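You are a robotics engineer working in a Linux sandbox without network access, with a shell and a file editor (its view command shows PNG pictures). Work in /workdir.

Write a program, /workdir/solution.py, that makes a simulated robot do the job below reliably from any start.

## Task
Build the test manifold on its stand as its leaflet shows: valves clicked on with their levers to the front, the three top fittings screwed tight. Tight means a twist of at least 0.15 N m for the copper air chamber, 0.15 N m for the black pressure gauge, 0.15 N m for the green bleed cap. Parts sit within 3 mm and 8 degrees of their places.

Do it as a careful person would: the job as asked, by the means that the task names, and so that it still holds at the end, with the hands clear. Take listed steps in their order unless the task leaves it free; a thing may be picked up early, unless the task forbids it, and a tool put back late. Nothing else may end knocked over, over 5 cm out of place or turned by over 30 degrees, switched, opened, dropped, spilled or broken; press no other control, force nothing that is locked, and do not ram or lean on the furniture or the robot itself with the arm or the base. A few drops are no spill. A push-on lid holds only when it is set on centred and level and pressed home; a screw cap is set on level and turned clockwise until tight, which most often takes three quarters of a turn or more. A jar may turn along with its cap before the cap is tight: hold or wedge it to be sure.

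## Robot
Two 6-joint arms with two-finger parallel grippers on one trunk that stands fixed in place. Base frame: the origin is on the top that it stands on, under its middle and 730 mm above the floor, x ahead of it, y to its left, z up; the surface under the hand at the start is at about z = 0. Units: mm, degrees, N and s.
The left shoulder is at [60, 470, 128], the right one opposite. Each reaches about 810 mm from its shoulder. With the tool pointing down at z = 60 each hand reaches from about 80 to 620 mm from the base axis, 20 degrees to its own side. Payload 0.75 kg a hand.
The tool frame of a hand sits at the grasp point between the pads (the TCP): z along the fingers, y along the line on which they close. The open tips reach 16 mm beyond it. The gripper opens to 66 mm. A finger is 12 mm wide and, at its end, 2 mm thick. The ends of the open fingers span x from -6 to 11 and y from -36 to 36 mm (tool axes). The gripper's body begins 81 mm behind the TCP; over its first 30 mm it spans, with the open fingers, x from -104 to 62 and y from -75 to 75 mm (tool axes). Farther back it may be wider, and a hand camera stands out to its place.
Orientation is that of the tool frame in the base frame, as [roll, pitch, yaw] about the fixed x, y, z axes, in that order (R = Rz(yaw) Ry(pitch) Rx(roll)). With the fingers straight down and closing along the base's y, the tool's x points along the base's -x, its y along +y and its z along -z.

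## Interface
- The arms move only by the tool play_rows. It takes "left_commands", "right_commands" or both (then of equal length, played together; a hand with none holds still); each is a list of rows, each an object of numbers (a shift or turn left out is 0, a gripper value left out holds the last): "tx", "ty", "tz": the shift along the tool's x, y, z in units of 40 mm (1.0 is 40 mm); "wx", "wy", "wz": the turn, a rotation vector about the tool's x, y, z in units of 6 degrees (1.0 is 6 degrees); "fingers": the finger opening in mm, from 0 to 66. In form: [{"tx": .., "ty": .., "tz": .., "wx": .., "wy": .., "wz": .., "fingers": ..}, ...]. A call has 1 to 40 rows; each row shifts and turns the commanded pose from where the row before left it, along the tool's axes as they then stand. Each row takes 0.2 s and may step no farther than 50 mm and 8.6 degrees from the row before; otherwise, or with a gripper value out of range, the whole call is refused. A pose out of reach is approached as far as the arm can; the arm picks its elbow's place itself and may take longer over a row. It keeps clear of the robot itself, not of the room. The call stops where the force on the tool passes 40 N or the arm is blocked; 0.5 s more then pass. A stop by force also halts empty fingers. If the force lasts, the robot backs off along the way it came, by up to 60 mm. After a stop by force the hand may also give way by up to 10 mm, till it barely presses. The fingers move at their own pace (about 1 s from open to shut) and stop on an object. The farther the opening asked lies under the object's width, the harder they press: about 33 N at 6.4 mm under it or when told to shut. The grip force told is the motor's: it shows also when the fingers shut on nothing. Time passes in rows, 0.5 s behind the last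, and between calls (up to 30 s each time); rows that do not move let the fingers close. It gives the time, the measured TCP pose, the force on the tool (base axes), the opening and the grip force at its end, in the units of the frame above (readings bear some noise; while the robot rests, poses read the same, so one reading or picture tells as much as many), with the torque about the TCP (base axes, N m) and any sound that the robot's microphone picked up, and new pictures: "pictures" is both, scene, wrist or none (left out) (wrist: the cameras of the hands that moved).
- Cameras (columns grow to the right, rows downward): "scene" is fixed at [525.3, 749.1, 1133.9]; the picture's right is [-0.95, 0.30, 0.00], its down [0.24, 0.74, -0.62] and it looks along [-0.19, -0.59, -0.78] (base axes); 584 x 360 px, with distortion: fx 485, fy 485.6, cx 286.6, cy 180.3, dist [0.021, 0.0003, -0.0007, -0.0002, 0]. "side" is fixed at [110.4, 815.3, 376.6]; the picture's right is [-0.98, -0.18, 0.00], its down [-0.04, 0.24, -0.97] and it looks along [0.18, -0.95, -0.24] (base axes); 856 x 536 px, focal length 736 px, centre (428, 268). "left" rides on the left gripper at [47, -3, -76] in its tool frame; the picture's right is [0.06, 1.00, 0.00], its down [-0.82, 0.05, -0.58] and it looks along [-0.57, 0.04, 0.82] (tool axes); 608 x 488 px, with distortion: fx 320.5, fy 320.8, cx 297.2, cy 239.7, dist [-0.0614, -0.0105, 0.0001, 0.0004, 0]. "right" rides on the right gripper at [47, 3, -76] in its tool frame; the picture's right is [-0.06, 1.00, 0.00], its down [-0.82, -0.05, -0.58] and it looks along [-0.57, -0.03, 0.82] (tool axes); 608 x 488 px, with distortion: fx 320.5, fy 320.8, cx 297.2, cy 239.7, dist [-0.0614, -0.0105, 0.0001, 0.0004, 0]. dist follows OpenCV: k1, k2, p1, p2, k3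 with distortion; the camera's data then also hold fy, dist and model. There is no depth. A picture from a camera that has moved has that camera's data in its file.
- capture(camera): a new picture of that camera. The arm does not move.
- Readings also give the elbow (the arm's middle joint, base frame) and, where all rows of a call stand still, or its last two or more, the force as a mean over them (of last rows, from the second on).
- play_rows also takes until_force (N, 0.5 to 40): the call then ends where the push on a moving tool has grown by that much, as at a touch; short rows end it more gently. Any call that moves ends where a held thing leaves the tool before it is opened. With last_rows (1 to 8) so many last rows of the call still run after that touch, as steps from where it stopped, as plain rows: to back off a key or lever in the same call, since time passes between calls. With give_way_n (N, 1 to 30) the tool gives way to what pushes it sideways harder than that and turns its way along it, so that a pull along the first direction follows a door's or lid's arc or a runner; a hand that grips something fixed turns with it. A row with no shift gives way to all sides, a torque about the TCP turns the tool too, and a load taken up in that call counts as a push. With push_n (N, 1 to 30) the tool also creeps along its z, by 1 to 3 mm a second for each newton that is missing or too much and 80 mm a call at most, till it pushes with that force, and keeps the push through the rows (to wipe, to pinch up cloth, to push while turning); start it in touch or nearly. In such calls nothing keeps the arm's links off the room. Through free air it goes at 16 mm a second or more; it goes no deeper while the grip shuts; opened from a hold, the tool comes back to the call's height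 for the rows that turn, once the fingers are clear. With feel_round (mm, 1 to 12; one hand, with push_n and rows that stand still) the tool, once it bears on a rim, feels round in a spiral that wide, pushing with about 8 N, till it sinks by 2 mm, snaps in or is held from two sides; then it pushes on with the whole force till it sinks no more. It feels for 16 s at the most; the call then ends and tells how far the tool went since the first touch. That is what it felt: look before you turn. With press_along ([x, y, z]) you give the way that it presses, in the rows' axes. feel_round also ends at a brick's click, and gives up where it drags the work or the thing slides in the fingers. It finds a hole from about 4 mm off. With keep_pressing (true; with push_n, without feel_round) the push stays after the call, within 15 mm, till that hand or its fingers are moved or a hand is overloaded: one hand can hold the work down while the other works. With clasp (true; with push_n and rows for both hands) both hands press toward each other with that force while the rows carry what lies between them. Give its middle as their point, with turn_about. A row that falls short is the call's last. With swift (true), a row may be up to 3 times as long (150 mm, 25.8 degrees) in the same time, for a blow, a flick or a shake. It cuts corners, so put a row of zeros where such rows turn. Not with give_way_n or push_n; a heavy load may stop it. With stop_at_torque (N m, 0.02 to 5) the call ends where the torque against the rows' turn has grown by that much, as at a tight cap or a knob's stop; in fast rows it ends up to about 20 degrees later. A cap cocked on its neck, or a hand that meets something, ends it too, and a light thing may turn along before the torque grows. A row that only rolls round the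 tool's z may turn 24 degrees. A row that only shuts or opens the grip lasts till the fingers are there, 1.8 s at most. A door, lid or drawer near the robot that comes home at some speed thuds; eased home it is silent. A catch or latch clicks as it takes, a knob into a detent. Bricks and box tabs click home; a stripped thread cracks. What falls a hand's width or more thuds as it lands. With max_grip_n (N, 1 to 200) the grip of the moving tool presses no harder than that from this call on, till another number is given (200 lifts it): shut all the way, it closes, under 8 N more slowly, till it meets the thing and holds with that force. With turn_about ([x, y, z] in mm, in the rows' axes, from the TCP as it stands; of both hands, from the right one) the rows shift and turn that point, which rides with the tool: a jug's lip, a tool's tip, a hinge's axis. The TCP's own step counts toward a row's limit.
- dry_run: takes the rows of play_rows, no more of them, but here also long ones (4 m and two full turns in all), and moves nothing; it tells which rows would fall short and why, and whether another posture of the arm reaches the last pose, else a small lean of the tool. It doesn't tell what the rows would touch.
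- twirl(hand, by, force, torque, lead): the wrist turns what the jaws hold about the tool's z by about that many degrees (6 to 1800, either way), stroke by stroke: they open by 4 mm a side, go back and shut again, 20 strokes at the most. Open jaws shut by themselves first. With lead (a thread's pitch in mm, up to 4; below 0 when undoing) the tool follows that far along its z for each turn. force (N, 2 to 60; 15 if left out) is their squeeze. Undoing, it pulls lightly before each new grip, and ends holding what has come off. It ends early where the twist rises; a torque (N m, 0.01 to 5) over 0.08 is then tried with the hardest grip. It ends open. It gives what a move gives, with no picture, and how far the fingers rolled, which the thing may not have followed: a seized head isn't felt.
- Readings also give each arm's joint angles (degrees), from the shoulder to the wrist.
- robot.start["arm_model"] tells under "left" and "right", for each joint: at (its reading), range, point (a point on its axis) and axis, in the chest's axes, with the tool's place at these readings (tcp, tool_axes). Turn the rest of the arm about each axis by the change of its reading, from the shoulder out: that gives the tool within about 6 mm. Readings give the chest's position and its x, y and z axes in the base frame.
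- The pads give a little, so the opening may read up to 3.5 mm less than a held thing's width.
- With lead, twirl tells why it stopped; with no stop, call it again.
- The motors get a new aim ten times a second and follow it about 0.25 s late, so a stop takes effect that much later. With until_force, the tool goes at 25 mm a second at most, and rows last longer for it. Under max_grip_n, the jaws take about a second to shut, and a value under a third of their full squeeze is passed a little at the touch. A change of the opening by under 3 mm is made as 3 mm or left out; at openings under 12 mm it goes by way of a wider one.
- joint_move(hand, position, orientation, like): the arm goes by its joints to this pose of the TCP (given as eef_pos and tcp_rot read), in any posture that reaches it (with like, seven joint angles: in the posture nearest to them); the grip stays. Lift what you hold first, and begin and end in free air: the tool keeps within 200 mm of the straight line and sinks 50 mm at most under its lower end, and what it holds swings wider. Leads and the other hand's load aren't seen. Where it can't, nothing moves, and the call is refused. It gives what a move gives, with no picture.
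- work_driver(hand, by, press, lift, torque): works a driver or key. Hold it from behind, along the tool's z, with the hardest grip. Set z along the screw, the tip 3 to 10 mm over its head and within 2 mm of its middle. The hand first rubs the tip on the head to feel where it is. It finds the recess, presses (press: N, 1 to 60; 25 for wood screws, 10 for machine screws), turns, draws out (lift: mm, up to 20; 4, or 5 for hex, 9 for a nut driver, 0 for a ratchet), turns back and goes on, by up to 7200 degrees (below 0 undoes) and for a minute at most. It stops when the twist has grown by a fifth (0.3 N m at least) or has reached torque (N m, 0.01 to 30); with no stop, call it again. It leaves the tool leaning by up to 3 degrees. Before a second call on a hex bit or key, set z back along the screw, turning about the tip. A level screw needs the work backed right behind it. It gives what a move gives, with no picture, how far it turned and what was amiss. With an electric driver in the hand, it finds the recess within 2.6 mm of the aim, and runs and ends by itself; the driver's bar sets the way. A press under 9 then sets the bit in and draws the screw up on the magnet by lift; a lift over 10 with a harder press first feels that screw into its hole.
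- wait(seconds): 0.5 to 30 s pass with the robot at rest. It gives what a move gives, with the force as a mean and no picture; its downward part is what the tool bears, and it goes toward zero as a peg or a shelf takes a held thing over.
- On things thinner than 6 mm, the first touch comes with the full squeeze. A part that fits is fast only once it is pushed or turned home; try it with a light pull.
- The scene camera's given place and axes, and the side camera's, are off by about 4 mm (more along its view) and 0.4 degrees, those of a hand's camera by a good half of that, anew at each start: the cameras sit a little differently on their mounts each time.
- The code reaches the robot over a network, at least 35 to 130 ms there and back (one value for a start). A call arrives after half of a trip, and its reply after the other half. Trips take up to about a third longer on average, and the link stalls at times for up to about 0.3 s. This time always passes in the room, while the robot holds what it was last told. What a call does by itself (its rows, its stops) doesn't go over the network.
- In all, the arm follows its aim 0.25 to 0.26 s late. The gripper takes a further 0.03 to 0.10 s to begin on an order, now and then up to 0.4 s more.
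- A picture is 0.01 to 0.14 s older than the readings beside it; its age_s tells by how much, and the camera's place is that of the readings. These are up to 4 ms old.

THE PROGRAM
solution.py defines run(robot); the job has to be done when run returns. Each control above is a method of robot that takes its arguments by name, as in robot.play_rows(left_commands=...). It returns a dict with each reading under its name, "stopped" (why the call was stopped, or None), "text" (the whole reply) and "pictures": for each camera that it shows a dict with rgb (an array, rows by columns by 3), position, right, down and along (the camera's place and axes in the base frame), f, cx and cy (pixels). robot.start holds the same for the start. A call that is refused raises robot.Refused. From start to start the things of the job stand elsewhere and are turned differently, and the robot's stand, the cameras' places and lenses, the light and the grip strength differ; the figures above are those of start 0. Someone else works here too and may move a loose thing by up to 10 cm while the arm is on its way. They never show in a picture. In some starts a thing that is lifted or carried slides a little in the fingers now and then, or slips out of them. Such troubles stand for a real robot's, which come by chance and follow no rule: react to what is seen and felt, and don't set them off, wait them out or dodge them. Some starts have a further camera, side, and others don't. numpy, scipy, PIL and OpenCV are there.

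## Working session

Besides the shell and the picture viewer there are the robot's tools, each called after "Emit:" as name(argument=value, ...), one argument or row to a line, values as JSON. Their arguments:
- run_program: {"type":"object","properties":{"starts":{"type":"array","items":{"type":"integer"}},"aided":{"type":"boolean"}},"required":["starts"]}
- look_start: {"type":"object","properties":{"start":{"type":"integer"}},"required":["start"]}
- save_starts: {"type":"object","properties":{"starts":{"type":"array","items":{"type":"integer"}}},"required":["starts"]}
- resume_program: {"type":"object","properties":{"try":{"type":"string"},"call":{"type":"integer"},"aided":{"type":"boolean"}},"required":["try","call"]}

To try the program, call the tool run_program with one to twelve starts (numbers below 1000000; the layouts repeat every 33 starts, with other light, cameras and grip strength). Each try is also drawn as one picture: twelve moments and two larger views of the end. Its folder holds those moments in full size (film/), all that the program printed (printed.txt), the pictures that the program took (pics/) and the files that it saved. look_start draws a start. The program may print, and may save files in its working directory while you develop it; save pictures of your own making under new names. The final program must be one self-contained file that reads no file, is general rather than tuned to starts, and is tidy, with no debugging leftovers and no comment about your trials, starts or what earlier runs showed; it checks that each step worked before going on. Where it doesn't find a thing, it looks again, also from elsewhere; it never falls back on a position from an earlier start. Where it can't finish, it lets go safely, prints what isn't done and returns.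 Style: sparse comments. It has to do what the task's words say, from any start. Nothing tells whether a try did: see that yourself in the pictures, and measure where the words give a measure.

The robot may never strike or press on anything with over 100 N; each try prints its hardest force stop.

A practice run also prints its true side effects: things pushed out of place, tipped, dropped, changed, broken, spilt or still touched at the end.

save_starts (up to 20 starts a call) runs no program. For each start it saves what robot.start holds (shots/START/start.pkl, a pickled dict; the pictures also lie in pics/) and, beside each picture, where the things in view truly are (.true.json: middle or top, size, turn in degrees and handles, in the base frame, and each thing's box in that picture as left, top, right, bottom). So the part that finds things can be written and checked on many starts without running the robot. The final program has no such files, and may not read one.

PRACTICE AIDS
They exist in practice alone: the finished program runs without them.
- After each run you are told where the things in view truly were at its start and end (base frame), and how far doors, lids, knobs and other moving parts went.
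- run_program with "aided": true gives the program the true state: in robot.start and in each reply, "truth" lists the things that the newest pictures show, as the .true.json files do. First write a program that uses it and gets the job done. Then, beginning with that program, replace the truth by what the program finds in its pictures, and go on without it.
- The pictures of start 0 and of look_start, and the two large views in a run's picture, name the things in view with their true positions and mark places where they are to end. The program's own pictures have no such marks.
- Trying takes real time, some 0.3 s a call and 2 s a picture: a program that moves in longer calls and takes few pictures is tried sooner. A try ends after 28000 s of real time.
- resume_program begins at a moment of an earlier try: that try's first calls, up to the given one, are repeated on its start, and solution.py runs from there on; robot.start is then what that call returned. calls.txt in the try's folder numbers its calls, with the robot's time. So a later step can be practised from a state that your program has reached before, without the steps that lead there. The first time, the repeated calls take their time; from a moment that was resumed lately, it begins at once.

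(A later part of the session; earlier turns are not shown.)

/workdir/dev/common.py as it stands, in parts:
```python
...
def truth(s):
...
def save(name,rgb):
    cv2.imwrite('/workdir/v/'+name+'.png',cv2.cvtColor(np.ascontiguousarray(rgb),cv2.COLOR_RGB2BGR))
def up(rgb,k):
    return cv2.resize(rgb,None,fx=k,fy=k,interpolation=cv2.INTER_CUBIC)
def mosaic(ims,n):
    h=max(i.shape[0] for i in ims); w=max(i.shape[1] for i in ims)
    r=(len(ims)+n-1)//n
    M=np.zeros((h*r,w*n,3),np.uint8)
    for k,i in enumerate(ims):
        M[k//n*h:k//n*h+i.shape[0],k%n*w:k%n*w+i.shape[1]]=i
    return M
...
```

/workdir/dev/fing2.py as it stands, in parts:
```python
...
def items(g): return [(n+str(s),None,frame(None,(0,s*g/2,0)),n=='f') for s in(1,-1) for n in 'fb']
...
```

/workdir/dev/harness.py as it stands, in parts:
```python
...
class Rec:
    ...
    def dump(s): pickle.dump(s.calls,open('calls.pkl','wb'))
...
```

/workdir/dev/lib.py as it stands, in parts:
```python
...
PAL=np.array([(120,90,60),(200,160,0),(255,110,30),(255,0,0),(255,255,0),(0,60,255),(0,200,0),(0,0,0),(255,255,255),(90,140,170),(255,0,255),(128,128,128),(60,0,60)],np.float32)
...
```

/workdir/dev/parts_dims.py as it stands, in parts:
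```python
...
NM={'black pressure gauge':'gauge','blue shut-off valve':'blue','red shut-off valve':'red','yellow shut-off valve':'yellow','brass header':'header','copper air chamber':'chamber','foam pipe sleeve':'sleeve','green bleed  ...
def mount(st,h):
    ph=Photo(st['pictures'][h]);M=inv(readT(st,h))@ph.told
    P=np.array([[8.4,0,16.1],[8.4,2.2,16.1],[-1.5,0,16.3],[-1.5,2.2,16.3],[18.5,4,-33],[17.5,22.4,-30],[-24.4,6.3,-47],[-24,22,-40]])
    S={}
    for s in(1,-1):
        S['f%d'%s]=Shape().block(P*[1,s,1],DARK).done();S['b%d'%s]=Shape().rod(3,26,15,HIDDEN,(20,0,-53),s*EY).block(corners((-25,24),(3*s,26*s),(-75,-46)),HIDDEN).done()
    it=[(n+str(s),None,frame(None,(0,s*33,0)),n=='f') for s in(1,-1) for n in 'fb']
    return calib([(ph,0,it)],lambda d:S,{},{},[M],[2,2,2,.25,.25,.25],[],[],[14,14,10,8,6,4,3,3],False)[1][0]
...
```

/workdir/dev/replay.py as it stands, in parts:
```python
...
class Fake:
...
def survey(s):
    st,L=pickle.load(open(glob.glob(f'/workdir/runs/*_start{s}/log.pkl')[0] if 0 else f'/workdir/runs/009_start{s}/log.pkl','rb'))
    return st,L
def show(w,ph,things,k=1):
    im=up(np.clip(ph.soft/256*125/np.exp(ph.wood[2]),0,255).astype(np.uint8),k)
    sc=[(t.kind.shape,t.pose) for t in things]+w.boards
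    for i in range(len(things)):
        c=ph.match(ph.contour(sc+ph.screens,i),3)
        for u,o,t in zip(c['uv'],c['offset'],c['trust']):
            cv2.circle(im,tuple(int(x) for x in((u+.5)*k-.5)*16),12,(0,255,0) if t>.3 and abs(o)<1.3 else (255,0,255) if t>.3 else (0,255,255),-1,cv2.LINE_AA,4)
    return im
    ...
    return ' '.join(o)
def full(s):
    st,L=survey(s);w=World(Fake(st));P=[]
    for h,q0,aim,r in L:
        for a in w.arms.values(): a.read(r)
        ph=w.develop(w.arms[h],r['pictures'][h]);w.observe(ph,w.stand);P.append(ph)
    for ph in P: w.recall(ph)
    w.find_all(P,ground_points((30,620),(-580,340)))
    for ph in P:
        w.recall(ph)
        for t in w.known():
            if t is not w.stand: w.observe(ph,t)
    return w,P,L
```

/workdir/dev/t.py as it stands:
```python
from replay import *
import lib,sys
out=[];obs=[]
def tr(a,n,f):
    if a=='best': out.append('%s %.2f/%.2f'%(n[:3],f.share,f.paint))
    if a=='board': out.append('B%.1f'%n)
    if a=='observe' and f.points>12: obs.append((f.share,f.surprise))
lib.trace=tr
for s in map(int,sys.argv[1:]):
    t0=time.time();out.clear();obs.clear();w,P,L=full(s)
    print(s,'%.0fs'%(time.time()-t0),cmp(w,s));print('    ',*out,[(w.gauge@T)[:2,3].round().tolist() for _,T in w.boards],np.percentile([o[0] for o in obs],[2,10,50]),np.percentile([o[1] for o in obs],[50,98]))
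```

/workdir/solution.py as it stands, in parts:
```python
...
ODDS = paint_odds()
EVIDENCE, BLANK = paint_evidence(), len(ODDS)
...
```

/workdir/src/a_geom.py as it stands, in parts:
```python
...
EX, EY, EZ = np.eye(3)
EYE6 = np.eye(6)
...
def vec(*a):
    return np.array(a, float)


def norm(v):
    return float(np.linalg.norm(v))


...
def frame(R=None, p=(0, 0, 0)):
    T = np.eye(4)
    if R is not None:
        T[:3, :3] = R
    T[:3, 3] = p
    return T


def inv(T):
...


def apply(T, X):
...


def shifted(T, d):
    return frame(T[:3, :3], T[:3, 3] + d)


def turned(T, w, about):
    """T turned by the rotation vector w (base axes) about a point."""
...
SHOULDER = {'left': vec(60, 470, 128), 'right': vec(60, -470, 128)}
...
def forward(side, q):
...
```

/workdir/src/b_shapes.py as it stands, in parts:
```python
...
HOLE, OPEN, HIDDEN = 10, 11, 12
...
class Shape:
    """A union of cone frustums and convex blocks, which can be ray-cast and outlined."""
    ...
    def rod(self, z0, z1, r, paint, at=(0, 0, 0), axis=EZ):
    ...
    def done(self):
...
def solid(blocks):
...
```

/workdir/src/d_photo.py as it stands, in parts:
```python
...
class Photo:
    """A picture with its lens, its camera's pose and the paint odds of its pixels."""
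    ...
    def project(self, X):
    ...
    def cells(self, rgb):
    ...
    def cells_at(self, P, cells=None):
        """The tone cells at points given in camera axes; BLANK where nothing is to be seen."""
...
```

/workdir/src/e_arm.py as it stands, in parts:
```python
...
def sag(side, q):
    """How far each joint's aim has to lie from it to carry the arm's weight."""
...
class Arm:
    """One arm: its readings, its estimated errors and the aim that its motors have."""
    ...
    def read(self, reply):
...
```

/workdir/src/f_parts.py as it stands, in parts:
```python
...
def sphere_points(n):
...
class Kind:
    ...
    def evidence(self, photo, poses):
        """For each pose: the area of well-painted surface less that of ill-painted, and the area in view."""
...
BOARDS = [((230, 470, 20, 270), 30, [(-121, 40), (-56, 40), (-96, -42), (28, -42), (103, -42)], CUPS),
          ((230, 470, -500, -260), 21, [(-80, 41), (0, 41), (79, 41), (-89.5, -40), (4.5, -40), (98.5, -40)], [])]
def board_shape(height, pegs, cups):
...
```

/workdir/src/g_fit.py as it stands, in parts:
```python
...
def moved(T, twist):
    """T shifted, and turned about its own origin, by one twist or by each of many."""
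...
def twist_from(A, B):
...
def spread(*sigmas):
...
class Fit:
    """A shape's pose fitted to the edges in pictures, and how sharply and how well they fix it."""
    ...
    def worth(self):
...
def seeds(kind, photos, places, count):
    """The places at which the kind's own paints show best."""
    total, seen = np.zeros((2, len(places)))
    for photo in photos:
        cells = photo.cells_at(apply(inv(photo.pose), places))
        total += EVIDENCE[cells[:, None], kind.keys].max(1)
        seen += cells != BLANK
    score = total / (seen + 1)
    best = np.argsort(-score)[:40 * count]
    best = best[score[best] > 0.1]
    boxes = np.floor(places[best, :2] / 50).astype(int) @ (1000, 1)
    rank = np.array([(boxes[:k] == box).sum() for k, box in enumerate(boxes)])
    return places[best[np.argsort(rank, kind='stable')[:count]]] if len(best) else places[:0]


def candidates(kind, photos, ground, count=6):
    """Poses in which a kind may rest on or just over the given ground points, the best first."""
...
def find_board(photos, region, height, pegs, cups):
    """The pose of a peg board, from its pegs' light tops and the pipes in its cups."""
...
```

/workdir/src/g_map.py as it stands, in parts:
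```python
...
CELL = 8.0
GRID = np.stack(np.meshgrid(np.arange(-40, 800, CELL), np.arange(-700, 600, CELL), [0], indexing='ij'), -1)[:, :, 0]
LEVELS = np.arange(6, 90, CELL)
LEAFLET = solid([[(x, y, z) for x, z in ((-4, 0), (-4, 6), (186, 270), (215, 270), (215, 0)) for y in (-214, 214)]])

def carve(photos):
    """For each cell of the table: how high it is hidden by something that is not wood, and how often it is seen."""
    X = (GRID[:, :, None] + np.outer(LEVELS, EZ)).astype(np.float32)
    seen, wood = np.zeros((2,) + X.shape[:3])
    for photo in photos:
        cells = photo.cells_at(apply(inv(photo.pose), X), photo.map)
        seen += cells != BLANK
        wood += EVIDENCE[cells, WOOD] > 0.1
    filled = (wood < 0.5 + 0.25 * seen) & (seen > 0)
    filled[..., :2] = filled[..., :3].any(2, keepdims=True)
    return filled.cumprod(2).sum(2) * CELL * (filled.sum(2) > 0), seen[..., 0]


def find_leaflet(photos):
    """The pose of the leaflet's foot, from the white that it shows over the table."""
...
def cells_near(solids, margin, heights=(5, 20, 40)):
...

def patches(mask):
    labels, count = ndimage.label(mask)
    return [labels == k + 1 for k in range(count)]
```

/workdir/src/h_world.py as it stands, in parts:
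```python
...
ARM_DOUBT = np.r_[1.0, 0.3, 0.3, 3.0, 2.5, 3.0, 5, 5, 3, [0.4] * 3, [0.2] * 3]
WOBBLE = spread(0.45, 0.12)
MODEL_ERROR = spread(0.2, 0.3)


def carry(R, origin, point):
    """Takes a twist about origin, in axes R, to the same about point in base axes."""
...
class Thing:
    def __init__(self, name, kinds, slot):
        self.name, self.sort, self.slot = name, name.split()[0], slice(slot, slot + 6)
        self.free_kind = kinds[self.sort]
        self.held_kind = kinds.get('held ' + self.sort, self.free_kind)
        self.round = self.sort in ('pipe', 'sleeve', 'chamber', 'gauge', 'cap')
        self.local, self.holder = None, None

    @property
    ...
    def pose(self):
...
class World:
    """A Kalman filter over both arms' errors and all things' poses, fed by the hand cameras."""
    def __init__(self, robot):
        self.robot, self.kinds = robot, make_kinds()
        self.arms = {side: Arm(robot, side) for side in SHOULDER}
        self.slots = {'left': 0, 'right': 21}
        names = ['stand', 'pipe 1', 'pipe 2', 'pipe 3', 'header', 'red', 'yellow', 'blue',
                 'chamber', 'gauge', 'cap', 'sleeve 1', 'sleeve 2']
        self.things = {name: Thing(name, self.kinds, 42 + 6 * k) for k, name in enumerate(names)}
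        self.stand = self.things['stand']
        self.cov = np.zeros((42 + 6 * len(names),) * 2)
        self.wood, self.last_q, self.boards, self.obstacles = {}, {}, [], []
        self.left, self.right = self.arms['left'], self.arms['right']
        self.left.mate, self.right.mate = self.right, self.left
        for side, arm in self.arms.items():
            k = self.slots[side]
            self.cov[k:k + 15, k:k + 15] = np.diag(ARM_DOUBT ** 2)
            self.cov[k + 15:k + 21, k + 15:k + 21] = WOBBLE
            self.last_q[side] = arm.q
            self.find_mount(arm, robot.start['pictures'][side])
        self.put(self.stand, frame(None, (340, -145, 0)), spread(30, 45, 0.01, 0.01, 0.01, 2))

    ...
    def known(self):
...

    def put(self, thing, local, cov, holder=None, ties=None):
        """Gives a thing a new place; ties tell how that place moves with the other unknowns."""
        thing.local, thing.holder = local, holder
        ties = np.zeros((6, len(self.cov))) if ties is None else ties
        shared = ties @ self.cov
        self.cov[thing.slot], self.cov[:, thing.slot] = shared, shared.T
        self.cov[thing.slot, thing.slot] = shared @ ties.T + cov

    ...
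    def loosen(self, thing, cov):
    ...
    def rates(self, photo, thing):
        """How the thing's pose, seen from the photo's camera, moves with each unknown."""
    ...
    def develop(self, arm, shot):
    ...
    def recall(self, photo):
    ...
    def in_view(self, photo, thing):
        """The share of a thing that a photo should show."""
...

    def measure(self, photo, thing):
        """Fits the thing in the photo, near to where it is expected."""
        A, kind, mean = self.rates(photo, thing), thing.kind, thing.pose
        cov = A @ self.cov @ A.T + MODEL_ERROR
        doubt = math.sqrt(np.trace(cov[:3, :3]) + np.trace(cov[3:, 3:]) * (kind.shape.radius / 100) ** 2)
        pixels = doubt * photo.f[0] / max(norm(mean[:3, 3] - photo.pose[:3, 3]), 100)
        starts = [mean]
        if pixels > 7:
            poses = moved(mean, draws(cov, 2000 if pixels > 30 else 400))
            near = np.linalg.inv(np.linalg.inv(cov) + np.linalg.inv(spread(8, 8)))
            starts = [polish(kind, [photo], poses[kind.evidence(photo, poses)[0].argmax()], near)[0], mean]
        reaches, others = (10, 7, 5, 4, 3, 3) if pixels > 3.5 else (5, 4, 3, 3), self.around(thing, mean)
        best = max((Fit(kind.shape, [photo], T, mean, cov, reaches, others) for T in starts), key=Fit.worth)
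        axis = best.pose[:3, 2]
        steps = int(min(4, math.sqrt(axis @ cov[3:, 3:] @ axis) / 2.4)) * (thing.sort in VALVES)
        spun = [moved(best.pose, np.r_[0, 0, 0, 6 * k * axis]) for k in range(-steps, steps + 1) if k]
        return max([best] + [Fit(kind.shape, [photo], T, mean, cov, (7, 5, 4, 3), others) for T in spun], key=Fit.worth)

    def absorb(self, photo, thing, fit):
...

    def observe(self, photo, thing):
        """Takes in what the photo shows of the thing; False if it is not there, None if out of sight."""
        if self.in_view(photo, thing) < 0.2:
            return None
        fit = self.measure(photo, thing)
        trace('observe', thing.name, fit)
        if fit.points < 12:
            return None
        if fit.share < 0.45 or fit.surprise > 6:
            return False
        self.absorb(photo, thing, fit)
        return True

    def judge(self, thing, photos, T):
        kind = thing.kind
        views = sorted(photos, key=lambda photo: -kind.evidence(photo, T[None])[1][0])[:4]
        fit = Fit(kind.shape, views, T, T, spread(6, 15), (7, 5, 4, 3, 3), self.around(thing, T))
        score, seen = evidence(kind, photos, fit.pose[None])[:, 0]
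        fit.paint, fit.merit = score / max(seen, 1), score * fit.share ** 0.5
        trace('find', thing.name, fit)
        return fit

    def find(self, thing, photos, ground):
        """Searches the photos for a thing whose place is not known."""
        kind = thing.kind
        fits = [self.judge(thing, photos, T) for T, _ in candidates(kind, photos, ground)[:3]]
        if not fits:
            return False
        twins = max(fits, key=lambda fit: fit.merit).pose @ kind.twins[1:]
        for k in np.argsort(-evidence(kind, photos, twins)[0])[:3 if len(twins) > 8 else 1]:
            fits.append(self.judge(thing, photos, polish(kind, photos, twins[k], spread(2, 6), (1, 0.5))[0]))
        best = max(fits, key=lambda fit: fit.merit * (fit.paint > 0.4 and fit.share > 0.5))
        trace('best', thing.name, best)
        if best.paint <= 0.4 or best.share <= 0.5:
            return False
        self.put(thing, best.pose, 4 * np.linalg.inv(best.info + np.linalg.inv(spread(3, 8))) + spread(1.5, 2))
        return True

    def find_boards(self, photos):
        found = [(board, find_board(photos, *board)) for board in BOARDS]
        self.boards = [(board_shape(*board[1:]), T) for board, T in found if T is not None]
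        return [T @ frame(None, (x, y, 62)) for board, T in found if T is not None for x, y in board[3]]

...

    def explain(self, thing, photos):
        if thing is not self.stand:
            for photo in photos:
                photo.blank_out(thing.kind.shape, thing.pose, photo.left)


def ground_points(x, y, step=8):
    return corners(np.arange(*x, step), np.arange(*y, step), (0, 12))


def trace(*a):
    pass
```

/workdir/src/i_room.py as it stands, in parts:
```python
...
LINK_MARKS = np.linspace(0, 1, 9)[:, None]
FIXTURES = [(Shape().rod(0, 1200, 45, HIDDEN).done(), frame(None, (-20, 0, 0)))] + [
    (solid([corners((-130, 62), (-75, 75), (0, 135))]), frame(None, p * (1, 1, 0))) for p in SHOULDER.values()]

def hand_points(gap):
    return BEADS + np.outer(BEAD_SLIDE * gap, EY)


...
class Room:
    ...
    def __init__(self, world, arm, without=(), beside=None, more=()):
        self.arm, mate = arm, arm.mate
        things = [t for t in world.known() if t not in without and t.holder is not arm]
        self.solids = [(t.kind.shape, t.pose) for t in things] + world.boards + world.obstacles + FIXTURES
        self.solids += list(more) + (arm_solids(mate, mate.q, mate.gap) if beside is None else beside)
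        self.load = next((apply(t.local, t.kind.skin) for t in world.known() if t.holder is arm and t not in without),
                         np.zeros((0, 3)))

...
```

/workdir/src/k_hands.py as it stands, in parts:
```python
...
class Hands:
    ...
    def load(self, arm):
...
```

View /workdir/v/m.png

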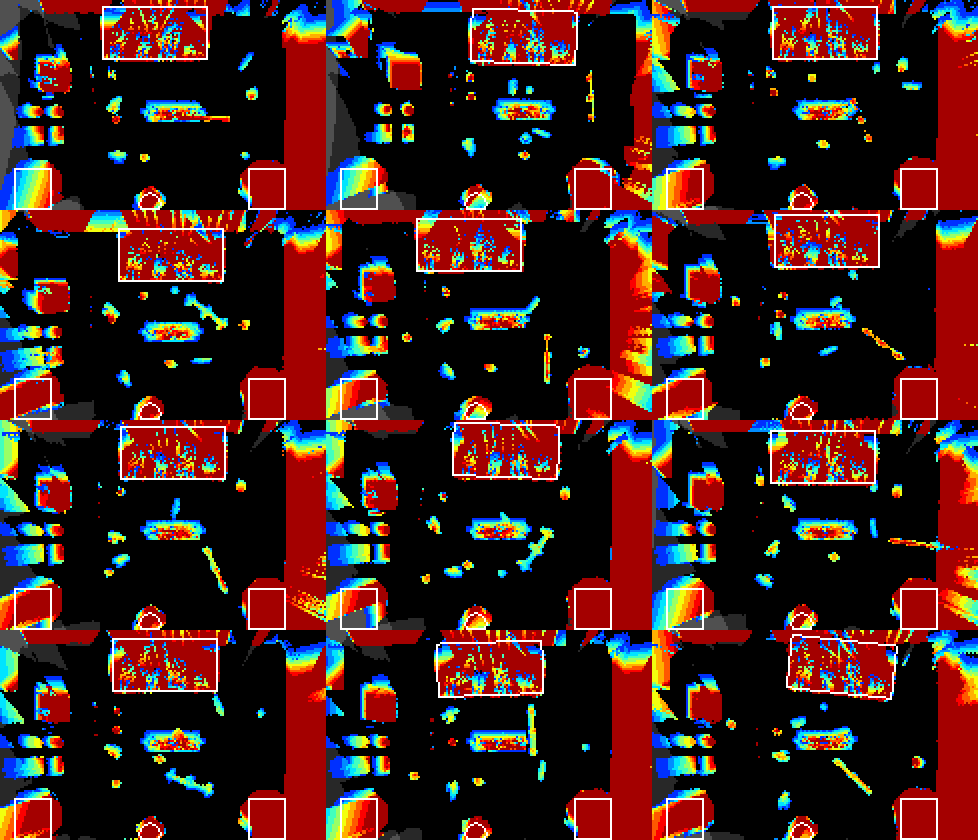

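```bash
cd /workdir; python - <<'E'
p='src/g_map.py';s=open(p).read()
s=s.replace("    return filled.cumprod(2).sum(2) * CELL * (filled.sum(2) > 0), seen[..., 0]","    return filled.cumprod(2).sum(2) * CELL, seen[..., 0]")
s=s.replace('''LEAFLET = solid(''','''ARM_BASE = Shape().rod(0, 40, 102, HIDDEN).rod(40, 135, 78, HIDDEN).done()
FIXTURES = [(Shape().rod(0, 30, 58, HIDDEN).rod(30, 1200, 45, HIDDEN).done(), frame(None, (-20, 0, 0)))] + [
    (ARM_BASE, frame(None, p * (1, 1, 0))) for p in SHOULDER.values()]
LEAFLET = solid(''')
s=s[:s.index("def patches")]+'''def patches(mask):
    labels, count = ndimage.label(mask)
    return [labels == k + 1 for k in range(count)]


def ground_of(mask):
    """Points at the heights on which a part may rest."""
    return np.vstack([GRID[mask], GRID[mask] + 12 * EZ])


class Relief:
    """Other things on the table, as a field of distances."""

    middle, radius = vec(380, -50, 0), 800.0

    def __init__(self, heights):
        filled = heights[..., None] > np.arange(-CELL, 180, CELL) * (heights[..., None] > 0)
        filled[0, 0, 0] = True
        self.field = ndimage.distance_transform_edt(~filled, CELL)[..., 1:] - CELL

    def distance(self, X):
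        return ndimage.map_coordinates(self.field, (X - GRID[0, 0]).T / CELL, order=1, mode='nearest')


class Table:
    """A map of the table top: where parts can lie, and what else stands there."""

    def __init__(self, photos, stand):
        self.heights, seen = carve(photos)
        leaflet = find_leaflet(photos)
        self.fixtures = FIXTURES + ([] if leaflet is None else [(LEAFLET, leaflet)])
        self.on_stand = cells_near([(stand.kind.shape, stand.pose)], 16)
        bulky = ndimage.binary_opening((self.heights > 0) & ~self.on_stand, np.ones((9, 9)))
        beyond = cells_near(self.fixtures, 4)
        for patch in patches(bulky):
            beyond |= patch * (patch[[0, -1]].any() or patch[:, [0, -1]].any())
        self.heights[ndimage.binary_dilation(beyond, np.ones((5, 5)))] = 0
        self.open = ~bulky & ~beyond
        self.sure = self.open & (seen > 1)
        self.solids = self.fixtures

    def account_for(self, solids):
        """Takes what is known off the map; the rest is kept clear of."""
        self.heights[cells_near(solids, 26, (5, 20, 40, 70))] = 0
        self.heights[~ndimage.binary_opening(self.heights > 0, np.ones((2, 2)))] = 0
        self.solids = self.fixtures + [(Relief(self.heights), np.eye(4))]

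    def unexplained(self):
        """The middles of the small patches that no known thing accounts for."""
        return [GRID[patch].mean(0) for patch in patches(self.heights > 0) if patch.sum() < 90]
'''
open(p,'w').write(s)

p='src/i_room.py';s=open(p).read()
a=s.index("FIXTURES = [");b=s.index("def hand_points")
s=s[:a]+"\n\n"+s[b:]
s=s.replace("world.boards + world.obstacles + FIXTURES","world.boards + world.obstacles")
open(p,'w').write(s)

p='src/h_world.py';s=open(p).read()
s=s.replace("""        self.local, self.holder = None, None
""","""        self.local, self.holder, self.seated = None, None, False
        self.width, self.last_seen = 0.0, vec(340, -100, 0)
""")
s=s.replace("self.wood, self.last_q, self.boards, self.obstacles = {}, {}, [], []","self.wood, self.last_q, self.boards, self.table = {}, {}, [], None")
s=s.replace("""    def put(self, thing,""","""    def lost(self):
        return [thing for thing in self.things.values() if thing.local is None]

    @property
    def obstacles(self):
        return FIXTURES if self.table is None else self.table.solids

    def lose(self, thing):
        thing.last_seen, thing.seated = thing.pose[:3, 3] * (1, 1, 0), False
        self.put(thing, None, spread(0))

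    def put(self, thing,""")
s=s.replace('''    def measure(self, photo, thing):
        """Fits the thing in the photo, near to where it is expected."""
        A, kind, mean = self.rates(photo, thing), thing.kind, thing.pose
        cov = A @ self.cov @ A.T + MODEL_ERROR
''','''    def measure(self, photo, thing, leeway=0 * EYE6):
        """Fits the thing in the photo, near to where it is expected."""
        A, kind, mean = self.rates(photo, thing), thing.kind, thing.pose
        cov = A @ self.cov @ A.T + A[:, thing.slot] @ leeway @ A[:, thing.slot].T + MODEL_ERROR
''')
a=s.index("    def observe(self");b=s.index("    def judge(")
s=s[:a]+'''    def observe(self, photo, thing, leeways=()):
        """Takes in what the photo shows of the thing; False if it is not there, None if out of sight."""
        if self.in_view(photo, thing) < 0.2:
            return None
        fit, taken = self.measure(photo, thing), 0 * EYE6
        for leeway in leeways:
            if fit.share < 0.8 or fit.surprise > 3:
                wider = self.measure(photo, thing, leeway)
                if wider.worth() > 1.25 * fit.worth() + 2 or (fit.surprise > 4 and wider.worth() > 0.9 * fit.worth()):
                    fit, taken = wider, leeway
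        trace('observe', thing.name + '*' * bool(taken.any()), fit)
        if fit.points < 12:
            return None
        if fit.share < (0.38 if thing.sort == 'sleeve' else 0.45) or fit.surprise > 6:
            return False
        self.loosen(thing, taken)
        self.absorb(photo, thing, fit)
        return True

    def check_loose(self, photo):
        """Gives up the places of loose parts that the photo shows to be gone."""
        for thing in self.known():
            if thing is not self.stand and thing.holder is None and not thing.seated:
                score, seen = thing.kind.evidence(photo, thing.pose[None])
                if score[0] < 0.3 * seen[0] and self.in_view(photo, thing) > 0.7 \\
                        and self.observe(photo, thing, [NUDGED]) is False:
                    trace('gone', thing.name)
                    self.lose(thing)

    def calibrate(self, photos):
        """Fixes the stand and each arm's errors, beginning with the clearest picture."""
        for arm in self.right, self.left:
            def clearness(photo):
                self.recall(photo)
                return self.measure(photo, self.stand).worth() if self.in_view(photo, self.stand) > 0.6 else 0

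            for photo in sorted((photo for photo in photos if photo.arm is arm), key=clearness, reverse=True):
                self.recall(photo)
                self.observe(photo, self.stand)

    def refine(self, photos, things):
        for photo in photos:
            self.recall(photo)
            for thing in things:
                self.observe(photo, thing)

'''+s[b:]
a=s.index("    def find(self, thing");b=s.index("        twins = max(fits")
s=s[:a]+'''    def find(self, thing, photos, cells):
        """Searches the photos for a thing whose place is not known."""
        kind, fits = thing.kind, []
        for part, count in ((cells & ~self.table.on_stand, 4), (cells & self.table.on_stand, 2)):
            fits += [self.judge(thing, photos, T) for T, _ in candidates(kind, photos, ground_of(part), 2 * count)[:count]]
        if not fits:
            return False
'''+s[b:]
a=s.index("    def find_boards(");b=s.index("    def explain(")
s=s[:a]+'''    def chart(self, photos):
        """Maps the table, and finds the boards and the pipes in their cups."""
        for photo in photos:
            self.recall(photo)
        self.table = Table(photos, self.stand)
        pipes = [thing for thing in self.lost() if thing.sort == 'pipe']
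        for board in BOARDS:
            T = find_board(photos, *board)
            if T is not None:
                self.boards.append((board_shape(*board[1:]), T))
                for pipe, (x, y) in zip(pipes, board[3]):
                    if self.judge(pipe, photos, T @ frame(None, (x, y, 62))).paint > 0.3:
                        self.put(pipe, T @ frame(None, (x, y, 62)), spread(2, 2, 0.4, 1, 1, 1))

    def find_lost(self, photos, cells):
        """Searches these cells of the table for all that has no known place."""
        lost = self.lost()
        for photo in photos:
            self.recall(photo)
        for thing in self.known():
            self.explain(thing, photos)
        for thing in lost:
            if self.find(thing, photos, cells & self.table.open):
                self.explain(thing, photos)
        self.table.account_for([(thing.kind.shape, thing.pose) for thing in self.known()])

'''+s[b:]
a=s.index("def ground_points");b=s.index("def trace")
s=s[:a]+s[b:]
s=s.replace("MODEL_ERROR = spread(0.2, 0.3)\n","MODEL_ERROR = spread(0.2, 0.3)\nNUDGED = spread(6, 6, 2, 8, 8, 12)\n")
open(p,'w').write(s)
p='dev/replay.py';s=open(p).read()
s=s[:s.index("def full(s)")]+'''def full(s):
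    st,L=survey(s);w=World(Fake(st));P=[]
    for h,q0,aim,r in L:
        for a in w.arms.values(): a.read(r)
        P.append(w.develop(w.arms[h],r['pictures'][h]))
    w.calibrate(P);w.chart(P)
    w.find_lost(P,ndimage.binary_dilation(w.table.heights>0,np.ones((5,5)))&(GRID[...,1]<340))
    w.refine(P,w.known()[1:])
    return w,P,L
'''
open(p,'w').write(s)
E
cd dev; export OMP_NUM_THREADS=1 OPENBLAS_NUM_THREADS=1; (python t.py 0 4 7 12 13 14 > l1.txt 2>&1 &); python t.py 19 22 24 26 27 31 > l2.txt 2>&1; sleep 8; cat l1.txt l2.txt | cut -c1-260
```

```text
0 40s pip:0.8/0 pip:0.3/0 pip:0.1/0 hea:0.8/0 red:0.6/0 yel:1.1/0 blu:1.0/0 cha:0.8/1 gau:1.1/1 cap:1.3/1 sle:0.3/0 sle:0.3/0
     B4.8 B3.9 hea 0.78/0.88 red 0.83/0.74 yel 0.81/0.82 blu 0.90/0.57 cha 0.84/0.87 gau 0.76/0.81 cap 0.95/0.84 sle 0.98/0.81 sle 0.96/0.79 [[391.0, 182.0], [332.0, -322.0]] [0.55 0.67 0.84] [0.65 2.27]
4 40s pip:0.6/0 pip:0.4/0 pip:0.5/0 hea:1.8/0 red:0.3/0 yel:0.6/0 blu:0.4/0 cha:0.3/1 gauge:MISSING cap:1.6/1 sle:1.0/0 sle:0.5/0
     B4.4 B4.1 hea 0.85/0.94 red 0.91/0.68 yel 0.78/0.84 blu 0.93/0.67 cha 0.89/0.92 gau 0.17/0.15 cap 0.99/0.88 sle 0.89/0.87 sle 0.96/0.75 [[375.0, 61.0], [347.0, -443.0]] [0.66 0.8  0.91] [0.56 1.59]
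7 38s pip:0.3/0 pip:0.5/0 pip:0.4/0 hea:0.7/0 red:0.6/0 yel:0.7/0 blu:0.5/0 cha:1.5/0 gau:0.8/1 cap:1.6/4 sle:0.3/0 sle:0.4/0
     B4.2 B4.7 hea 0.88/0.95 red 0.95/0.66 yel 0.83/0.83 blu 0.90/0.62 cha 0.88/0.92 gau 0.68/0.72 cap 0.90/0.82 sle 0.98/0.81 sle 1.00/0.75 [[392.0, 152.0], [367.0, -340.0]] [0.53 0.7  0.92] [0.57 1.55]
12 34s pip:0.2/0 pip:0.4/0 pip:0.4/0 header:MISSING red:MISSING yel:1.7/0 blue:MISSING chamber:MISSING gauge:MISSING cap:1.5/1 sle:0.7/0 sle:1.0/0
     B4.6 B2.4 hea 0.38/0.85 yel 0.59/0.70 blu 0.61/0.33 cha 0.46/0.73 gau 0.46/0.58 cap 0.59/0.65 sle 0.91/0.77 sle 0.79/0.62 [[328.0, 193.0], [319.0, -325.0]] [0.29 0.73 0.93] [0.77 2.87]
13 35s pip:0.5/0 pip:0.4/1 pip:0.3/0 hea:0.7/1 red:0.3/0 yel:0.7/0 blu:0.8/0 cha:0.9/0 gauge:MISSING cap:0.7/1 sle:1.0/0 sle:0.8/0
     B5.2 B4.5 hea 0.89/0.92 red 0.88/0.79 yel 0.77/0.76 blu 0.92/0.63 cha 0.95/0.94 gau 0.16/0.21 cap 0.97/0.74 sle 0.99/0.72 sle 0.99/0.75 [[359.0, 153.0], [389.0, -329.0]] [0.62 0.8  0.92] [0.69 1.57]
14 40s pip:0.4/0 pip:0.2/0 pip:0.6/0 hea:0.7/0 red:0.5/0 yel:1.3/0 blu:0.3/0 cha:0.7/0 gau:0.3/0 cap:0.4/1 sle:1.0/0 sle:0.5/0
     B4.7 B4.8 hea 0.88/0.94 red 0.90/0.64 yel 0.86/0.82 blu 0.92/0.69 cha 0.89/0.86 gau 0.80/0.72 cap 0.94/0.88 sle 0.93/0.78 sle 0.99/0.77 [[355.0, 125.0], [396.0, -367.0]] [0.66 0.77 0.9 ] [0.58 1.58]
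19 41s pip:0.8/0 pip:0.6/0 pip:0.3/0 hea:0.7/0 red:0.4/0 yel:0.6/0 blu:1.7/0 cha:0.3/1 gau:0.8/1 cap:0.8/1 sle:0.8/0 sle:0.8/0
     B4.8 B4.7 hea 0.87/0.93 red 0.87/0.78 yel 0.85/0.82 blu 0.84/0.58 cha 0.92/0.91 gau 0.66/0.68 cap 0.93/0.80 sle 0.76/0.65 sle 0.98/0.69 [[404.0, 164.0], [396.0, -384.0]] [0.51 0.66 0.87] [0.54 1.48]
22 40s pip:0.3/0 pip:0.4/0 pip:0.7/0 hea:1.3/0 red:0.6/0 yel:0.5/0 blu:0.5/0 cha:1.1/1 gau:1.9/0 cap:1.4/2 sle:0.1/0 sle:0.8/0
     B5.0 B3.9 hea 0.87/0.93 red 0.84/0.78 yel 0.82/0.71 blu 0.86/0.62 cha 0.90/0.89 gau 0.74/0.74 cap 0.95/0.84 sle 0.89/0.78 sle 0.90/0.72 [[388.0, 194.0], [356.0, -334.0]] [0.72 0.74 0.88] [0.74 1.68]
24 38s pip:0.4/0 pip:0.1/0 pip:0.4/0 hea:1.5/0 red:0.7/0 yel:1.7/0 blu:1.0/0 cha:0.4/2 gau:1.3/0 cap:MISSING sle:0.3/0 sle:0.5/0
     B6.0 B4.5 hea 0.90/0.89 red 0.90/0.80 yel 0.77/0.77 blu 0.82/0.59 cha 0.87/0.92 gau 0.76/0.82 sle 0.96/0.76 sle 0.91/0.78 [[336.0, 161.0], [372.0, -369.0]] [0.64 0.74 0.88] [0.61 1.42]
26 38s pip:0.1/1 pip:0.5/0 pip:0.9/0 hea:1.4/1 red:0.4/0 yel:0.8/0 blu:0.4/0 cha:0.9/1 gau:0.3/1 cap:1.6/1 sle:0.2/0 sle:0.2/0
     B4.6 B4.8 hea 0.85/0.93 red 0.90/0.65 yel 0.85/0.79 blu 0.89/0.56 cha 0.84/0.95 gau 0.81/0.76 cap 0.97/0.91 sle 0.95/0.81 sle 0.86/0.78 [[374.0, 179.0], [354.0, -313.0]] [0.59 0.72 0.88] [0.61 1.54]
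27 41s pip:0.3/0 pip:0.4/1 pip:0.4/0 hea:0.6/0 red:MISSING yel:0.8/0 blu:0.4/0 cha:0.9/2 gau:0.1/1 cap:1.8/1 sle:0.7/0 sle:0.5/0
     B5.1 B4.6 hea 0.88/0.96 yel 0.85/0.80 blu 0.89/0.71 cha 0.92/0.93 gau 0.78/0.74 cap 0.99/0.90 sle 0.99/0.79 sle 0.99/0.80 [[326.0, 136.0], [369.0, -326.0]] [0.6  0.66 0.89] [0.58 1.4 ]
31 39s pip:0.3/0 pip:0.5/0 pip:0.8/0 hea:0.7/0 red:0.4/0 yel:1.2/0 blu:0.5/0 cha:0.1/2 gau:0.8/1 cap:MISSING sle:0.3/0 sle:0.8/0
     B4.8 B4.9 hea 0.95/0.92 red 0.79/0.77 yel 0.75/0.72 blu 0.90/0.65 cha 0.85/0.89 gau 0.83/0.81 sle 0.95/0.85 sle 0.95/0.75 [[287.0, 136.0], [353.0, -306.0]] [0.59 0.71 0.87] [0.59 1.44]
```

```bash
cd /workdir/dev; export OMP_NUM_THREADS=1 OPENBLAS_NUM_THREADS=1; cat > t7.py <<'E'
from replay import *
import lib
def prep(s):
    st,L=survey(s);w=World(Fake(st));P=[]
    for h,q0,aim,r in L:
        for a in w.arms.values(): a.read(r)
        P.append(w.develop(w.arms[h],r['pictures'][h]))
    return w,P
if __name__=='__main__':
  ims=[]
  for s,n in ((4,'gauge'),(13,'gauge'),(24,'cap'),(31,'cap'),(27,'red')):
    w,P=prep(s);w.calibrate(P);w.chart(P)
    x=[x for x in truth(s) if NM.get(x['name'])==n][0];c=np.array(x['centre'],float)
    i=np.abs(GRID[...,:2]-c[:2]).sum(-1).argmin();i=np.unravel_index(i,GRID.shape[:2])
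    print(s,n,c,x['tilt'],w.table.open[i],w.table.heights[i[0]-2:i[0]+3,i[1]-2:i[1]+3].max())
    V=sorted([p for p in P if p.cells_at(apply(inv(p.pose),c))!=BLANK],key=lambda p:norm(p.pose[:3,3]-c))[:4];row=[]
    for p in V:
        u=p.project(c).astype(int);im=np.pad(np.clip(p.soft/256*125/np.exp(p.wood[2]),0,255).astype(np.uint8),((40,40),(40,40),(0,0)));cl=np.pad((ODDS[p.cells(p.soft/256)]@PAL).astype(np.uint8),((40,40),(40,40),(0,0)))
        row+=[up(a[u[1]:u[1]+80,u[0]:u[0]+80],1.6) for a in (im,cl)]
    ims+=row+[np.zeros((128,128,3),np.uint8)]*(8-len(row))
  save('m',mosaic(ims,8))
  w,P=prep(12);lib.trace=lambda a,n,f: print('  %.2f %.0f %.1f'%(f.share,f.points,f.surprise),f.pose[:3,3]);w.calibrate(P)
E
python t7.py
```

```text
4 gauge [ 242. -198.   19.] 180 True 48.0
13 gauge [ 227. -427.   25.] 90 True 80.0
24 cap [ 530. -281.   15.] 90 True 40.0
31 cap [492. -87.  14.] 180 True 40.0
27 red [349.  94.  47.] 0 True 88.0
  0.82 399 2.0 [326.02 -87.47  -1.11]
  0.84 283 1.5 [311.45 -81.08  -0.5 ]
  0.87 222 2.0 [310.21 -81.75   0.89]
  0.72 277 4.7 [308.93 -79.3    0.9 ]
  0.14 193 1.4 [308.54 -80.51  -0.77]
  0.32 148 2.9 [312.19 -83.76  -1.27]
  0.86 103 2.4 [312.92 -81.47   0.61]
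  0.49 145 2.8 [313.08 -82.99   1.08]
  0.89 302 2.0 [295.86 -86.76   2.38]
  0.75 295 2.1 [317.58 -90.12  -1.19]
  0.27 230 2.0 [308.06 -87.88   0.03]
  0.90 233 2.3 [313.85 -90.45  -0.78]
  0.74 118 1.2 [312.86 -86.67  -0.43]
```

View /workdir/v/m.png

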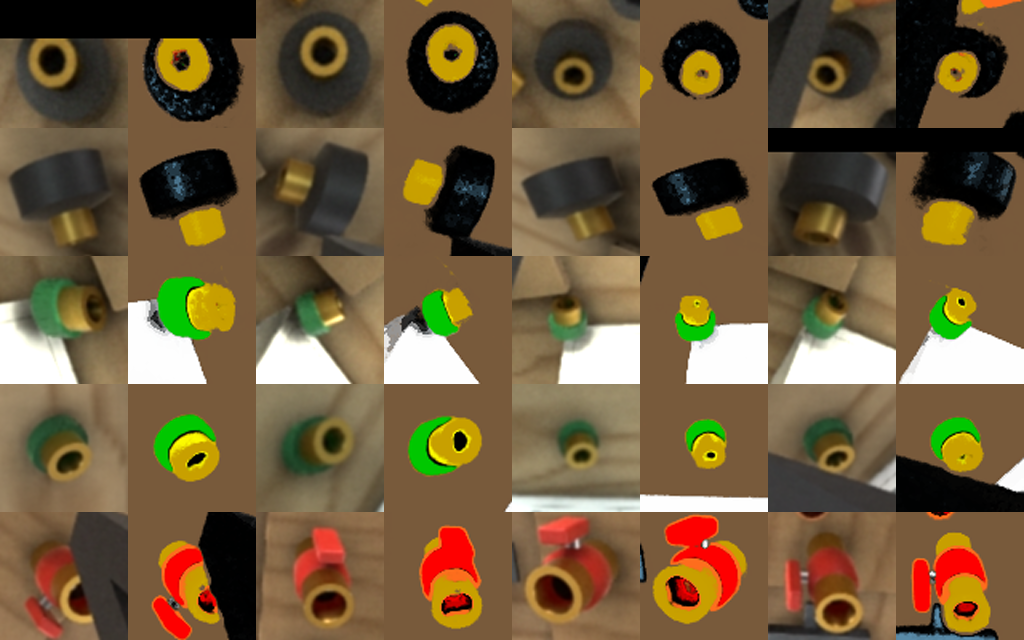

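```bash
cd /workdir; python - <<'E'
p='src/g_fit.py';s=open(p).read()
s=s.replace("""        cells = photo.cells_at(apply(inv(photo.pose), places))
        total += EVIDENCE[cells[:, None], kind.keys].max(1)
        seen += cells != BLANK
""","""        cells = photo.cells_at(apply(inv(photo.pose), places[:, None] + around))
        total += np.maximum(EVIDENCE[cells[..., None], kind.keys].max(2), 0).mean(1)
        seen += (cells != BLANK).mean(1)
""").replace("""    total, seen = np.zeros((2, len(places)))
    for photo in photos:
        cells = photo.cells_at(apply(inv(photo.pose), places[""","""    total, seen = np.zeros((2, len(places)))
    around = sphere_points(12) * np.ptp(kind.shape.cloud, axis=0).min() * 0.42
    for photo in photos:
        cells = photo.cells_at(apply(inv(photo.pose), places[""")
open(p,'w').write(s)
E
cd dev; export OMP_NUM_THREADS=1 OPENBLAS_NUM_THREADS=1; (python t.py 4 13 24 27 31 > l1.txt 2>&1 &) ; cat > t8.py <<'E'
from t7 import *
w,P=prep(12);w.calibrate(P)
for a in w.arms.values(): print(a.offsets,a.base,a.mount[:3,3])
st,L=survey(12)
for k,p in enumerate(P):
    w.recall(p)
    if w.in_view(p,w.stand)>.2:
        f=w.measure(p,w.stand,spread(6,3));print(k,p.arm.side,p.q,'%.2f %.0f'%(f.share,f.points),twist_from(w.stand.pose,f.pose),L[k][3]['pictures'][p.arm.side].get('age_s'))
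ims=[]
for k in (0,1,2,3,4,5): w.recall(P[k]);ims.append(cv2.resize(show(w,P[k],[w.stand])[:330],None,fx=.7,fy=.7,interpolation=cv2.INTER_AREA))
save('m',mosaic(ims,3))
E
python t8.py; sleep 170; cat l1.txt | cut -c1-200
```

```text
[-0.68  0.03 -0.02  2.94 -0.99 -1.77] [-1.59  1.5  -1.58] [ 49.72  -1.15 -76.88]
[-0.75 -0.09 -0.19  2.32  0.71  1.18] [ 2.35 -2.22 -0.06] [ 46.66   2.3  -76.21]
0 right [52.48 10.24 70.6  -0.14 99.18 52.15] 0.83 399 [ 0.68 -0.76  0.48 -0.22  0.5  -0.02] 0.021
1 right [28.86  0.42 88.52 15.1  91.34 89.08] 0.87 148 [ 2.53 -3.7   2.41  1.09 -0.72 -0.4 ] 0.042
2 right [ 60.98 -15.14 104.96   7.78 102.69  31.87] 0.85 283 [-0.28  0.38 -1.82 -0.01 -0.01 -0.09] 0.039
3 right [ 74.54  13.95  70.39 -11.15 105.78 -47.67] 0.92 198 [-5.01  0.59 -0.58 -0.03 -0.58 -0.1 ] 0.035
4 right [ 39.1   -1.96  91.63  -0.    90.33 -51.  ] 0.82 276 [-1.84  0.64  0.94 -0.53 -0.91 -0.05] 0.034
6 right [ 13.85 -11.2  101.52 -14.61  93.54 -76.62] 0.88 250 [-0.64 -1.68  0.02 -0.62 -1.07 -0.03] 0.03
8 right [ 32.01 -16.18 106.05   0.51 105.02   1.97] 0.85 103 [ 1.05  0.85  0.1   0.76 -0.15 -0.09] 0.019
9 right [  4.68 -22.29 106.33  -0.11  95.87   4.87] 0.79 138 [ 2.33 -3.97  5.22  0.54  0.07  0.03] 0.019
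10 left [-63.72  22.98  56.86  -3.07  85.28  11.25] 0.91 301 [-0.69  1.98  3.21  0.94  0.46  0.04] 0.045
11 left [-60.09  27.5   49.43 -13.75 110.04 -63.85] 0.91 232 [ 0.13 -0.55 -1.22  0.03  0.36 -0.  ] 0.042
13 left [-48.59   0.62  88.4    9.93 102.03  42.44] 0.85 231 [-3.11  4.52  4.42  0.39  0.56  0.01] 0.051
15 left [-47.39  35.66  36.7  -14.47 102.43  68.89] 0.84 292 [-1.84 -3.48 -4.62 -1.4   1.22  0.22] 0.028
17 left [-45.13   4.5   78.35   0.14  97.16 -44.81] 0.76 119 [ 0.48 -0.21  0.53 -0.67 -0.47  0.56] 0.034
```

View /workdir/v/m.png

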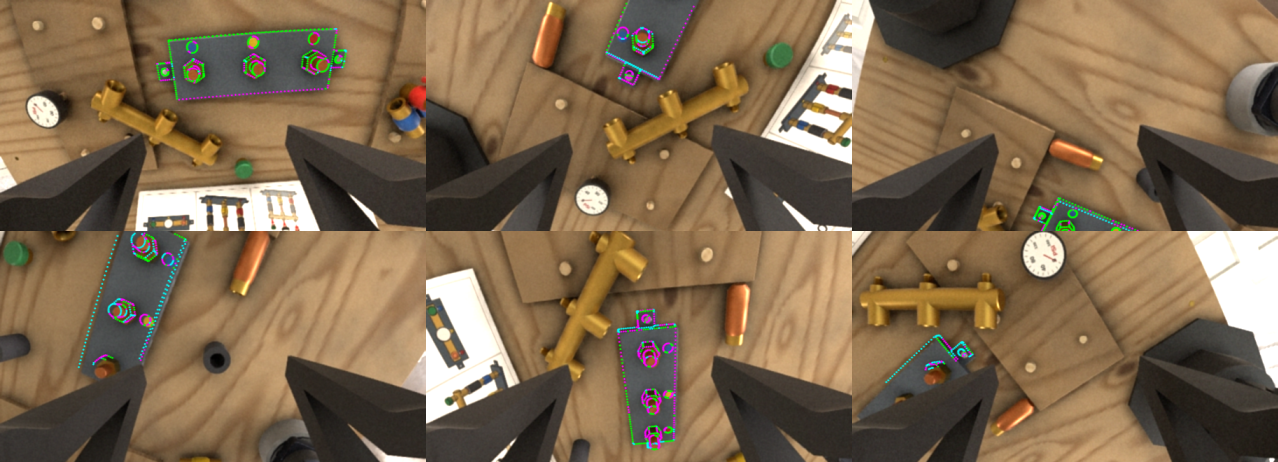

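```bash
cd /workdir/dev; cat l1.txt | cut -c1-200; export OMP_NUM_THREADS=1 OPENBLAS_NUM_THREADS=1; cat > t9.py <<'E'
from t7 import *
D={}
for s in SS:
    w,P=prep(s);m0={k:a.mount.copy() for k,a in w.arms.items()};w.calibrate(P);o=[]
    for p in P:
        w.recall(p)
        if w.in_view(p,w.stand)>.4:
            f=w.measure(p,w.stand,spread(6,3));f=Fit(w.stand.kind.shape,[p],f.pose,f.pose,spread(20,10),(4,3,3),[])
            if f.share>.6: o.append((p.arm.side,p.q,p.pose,f.pose,f.info))
    st=survey(s)[0];D[s]=(m0,w.stand.pose,o,{k:inv(forward(k,Arm(Fake(st),k).q))@Photo(st['pictures'][k]).told for k in m0})
pickle.dump(D,open('cal2.pkl','wb'))
E
python t9.py; cat > t10.py <<'E'
from lib import *
from scipy.optimize import least_squares
D=pickle.load(open('cal2.pkl','rb'))
def solve(s,sig):
    m0,S0,o,told=D[s];sig=np.r_[sig,sig,50,50,3]
    def res(x):
        y=x*sig;S=moved(S0,(y[-3],y[-2],0,0,0,y[-1]));r=[x];n=(len(sig)-3)//2
        for side,q,C,T,info in o:
            v=y[:n] if side=='left' else y[n:2*n]
            F=forward(side,q+v[:6]+v[17:23]*sag(side,q)+v[23:29]*np.radians(q-(0,0,90,0,90,0)));F=turned(F,(v[15],v[16],0),SHOULDER[side]);cam=shifted(F,v[6:9])@moved(m0[side],v[9:15])
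            e=twist_from(T,C@inv(cam)@S);A=carry(np.eye(3),F[:3,3],T[:3,3])
            cov=np.linalg.inv(info+1e-6*EYE6)+MODEL_ERROR+A@WOBBLE@A.T
            r.append(np.linalg.solve(np.linalg.cholesky(cov),e))
        return np.concatenate(r)
    R=least_squares(res,np.zeros(len(sig)),max_nfev=8);return 2*R.cost/(6*len(o)),R.x*sig
base=np.r_[ARM_DOUBT,[1e-6]*14]
def v(**k):
    b=base.copy()
    for n,x in k.items(): b[{'mp':slice(9,12),'mr':slice(12,15),'tilt':slice(15,17),'q23':slice(1,3),'sag':slice(17,23),'gain':slice(23,29)}[n]]=x
    return b
for name,b in (('base',v()),('mp',v(mp=3)),('mr',v(mr=2)),('tilt',v(tilt=1)),('q23',v(q23=2)),('sag',v(sag=1)),('gain',v(gain=1))):
    print(name,np.array([solve(s,b)[0] for s in SS]))
E
python t10.py
```

```text
Traceback (most recent call last):
  File "/workdir/dev/t10.py", line 22, in <module>
    print(name,np.array([solve(s,b)[0] for s in SS]))
                                                ^^
NameError: name 'SS' is not defined
```

```bash
cd /workdir/dev; export OMP_NUM_THREADS=1 OPENBLAS_NUM_THREADS=1; sed -i 's/for s in SS/for s in D/' t10.py; python t10.py; cat l1.txt | cut -c1-200; pgrep -fa "t.py"
```

```text
base [0.61 0.78 0.52 1.95 0.46 0.65 0.52 0.55 0.29 0.55 0.31 0.29]
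mp [0.48 0.73 0.51 1.05 0.44 0.64 0.52 0.54 0.26 0.54 0.29 0.28]
mr [0.53 0.72 0.49 1.56 0.44 0.63 0.5  0.53 0.29 0.52 0.28 0.28]
tilt [0.54 0.74 0.47 1.76 0.44 0.48 0.36 0.48 0.28 0.5  0.28 0.26]
q23 [0.56 0.73 0.5  1.92 0.44 0.62 0.51 0.53 0.28 0.51 0.3  0.28]
sag [0.55 0.75 0.49 1.89 0.45 0.62 0.5  0.51 0.28 0.51 0.3  0.28]
gain [0.53 0.72 0.41 1.59 0.43 0.6  0.45 0.44 0.26 0.48 0.25 0.24]
4 60s pip:0.6/0 pip:0.5/0 pip:0.4/0 hea:1.8/0 red:0.3/0 yel:0.6/0 blu:0.3/0 cha:0.4/1 gau:0.3/0 cap:1.6/2 sle:1.1/0 sle:0.3/0
     B4.4 B4.1 hea 0.84/0.94 red 0.90/0.68 yel 0.84/0.83 blu 0.92/0.67 cha 0.88/0.91 gau 0.84/0.57 cap 0.97/0.88 sle 0.90/0.86 sle 0.99/0.78 [[375.0, 61.0], [347.0, -443.0]] [0.63 0.78 0.9 ] [0.55 1.5
13 58s pip:0.5/0 pip:0.5/1 pip:0.3/0 hea:0.7/1 red:0.3/0 yel:0.7/0 blu:0.8/0 cha:0.8/0 gau:1.2/1 cap:0.7/2 sle:1.0/0 sle:0.8/0
     B5.2 B4.5 hea 0.88/0.92 red 0.88/0.79 yel 0.78/0.76 blu 0.92/0.63 cha 0.95/0.93 gau 0.72/0.76 cap 0.96/0.76 sle 0.96/0.73 sle 0.99/0.75 [[359.0, 153.0], [389.0, -329.0]] [0.62 0.77 0.91] [0.71 1.
24 53s pip:0.5/0 pip:0.1/0 pip:0.4/0 hea:1.4/1 red:0.6/0 yel:1.7/0 blu:0.9/0 cha:0.4/2 gau:1.2/0 cap:2.3/1 sle:0.3/0 sle:0.4/0
     B6.0 B4.5 hea 0.90/0.89 red 0.90/0.80 yel 0.76/0.75 blu 0.78/0.62 cha 0.83/0.91 gau 0.75/0.81 cap 0.83/0.74 sle 0.96/0.76 sle 0.91/0.78 [[336.0, 161.0], [372.0, -369.0]] [0.64 0.73 0.87] [0.62 1.
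27 62s pip:0.3/0 pip:0.3/1 pip:0.5/0 hea:0.6/0 red:0.3/0 yel:0.8/0 blu:0.5/0 cha:0.8/2 gau:0.1/1 cap:1.9/1 sle:0.7/0 sle:0.5/0
     B5.1 B4.6 hea 0.87/0.96 red 0.93/0.64 yel 0.85/0.80 blu 0.91/0.71 cha 0.92/0.92 gau 0.78/0.74 cap 0.99/0.90 sle 0.99/0.78 sle 0.99/0.80 [[326.0, 136.0], [369.0, -326.0]] [0.59 0.7  0.9 ] [0.58 1.
31 61s pip:0.4/0 pip:0.6/0 pip:0.8/0 hea:0.7/0 red:0.4/0 yel:1.2/0 blu:0.5/0 cha:0.1/2 gau:0.8/1 cap:0.6/0 sle:0.4/0 sle:0.7/0
     B4.8 B4.9 hea 0.95/0.92 red 0.80/0.76 yel 0.76/0.72 blu 0.90/0.64 cha 0.84/0.89 gau 0.83/0.81 cap 0.93/0.73 sle 0.96/0.83 sle 0.95/0.75 [[287.0, 136.0], [354.0, -306.0]] [0.6  0.73 0.87] [0.58 1.
```

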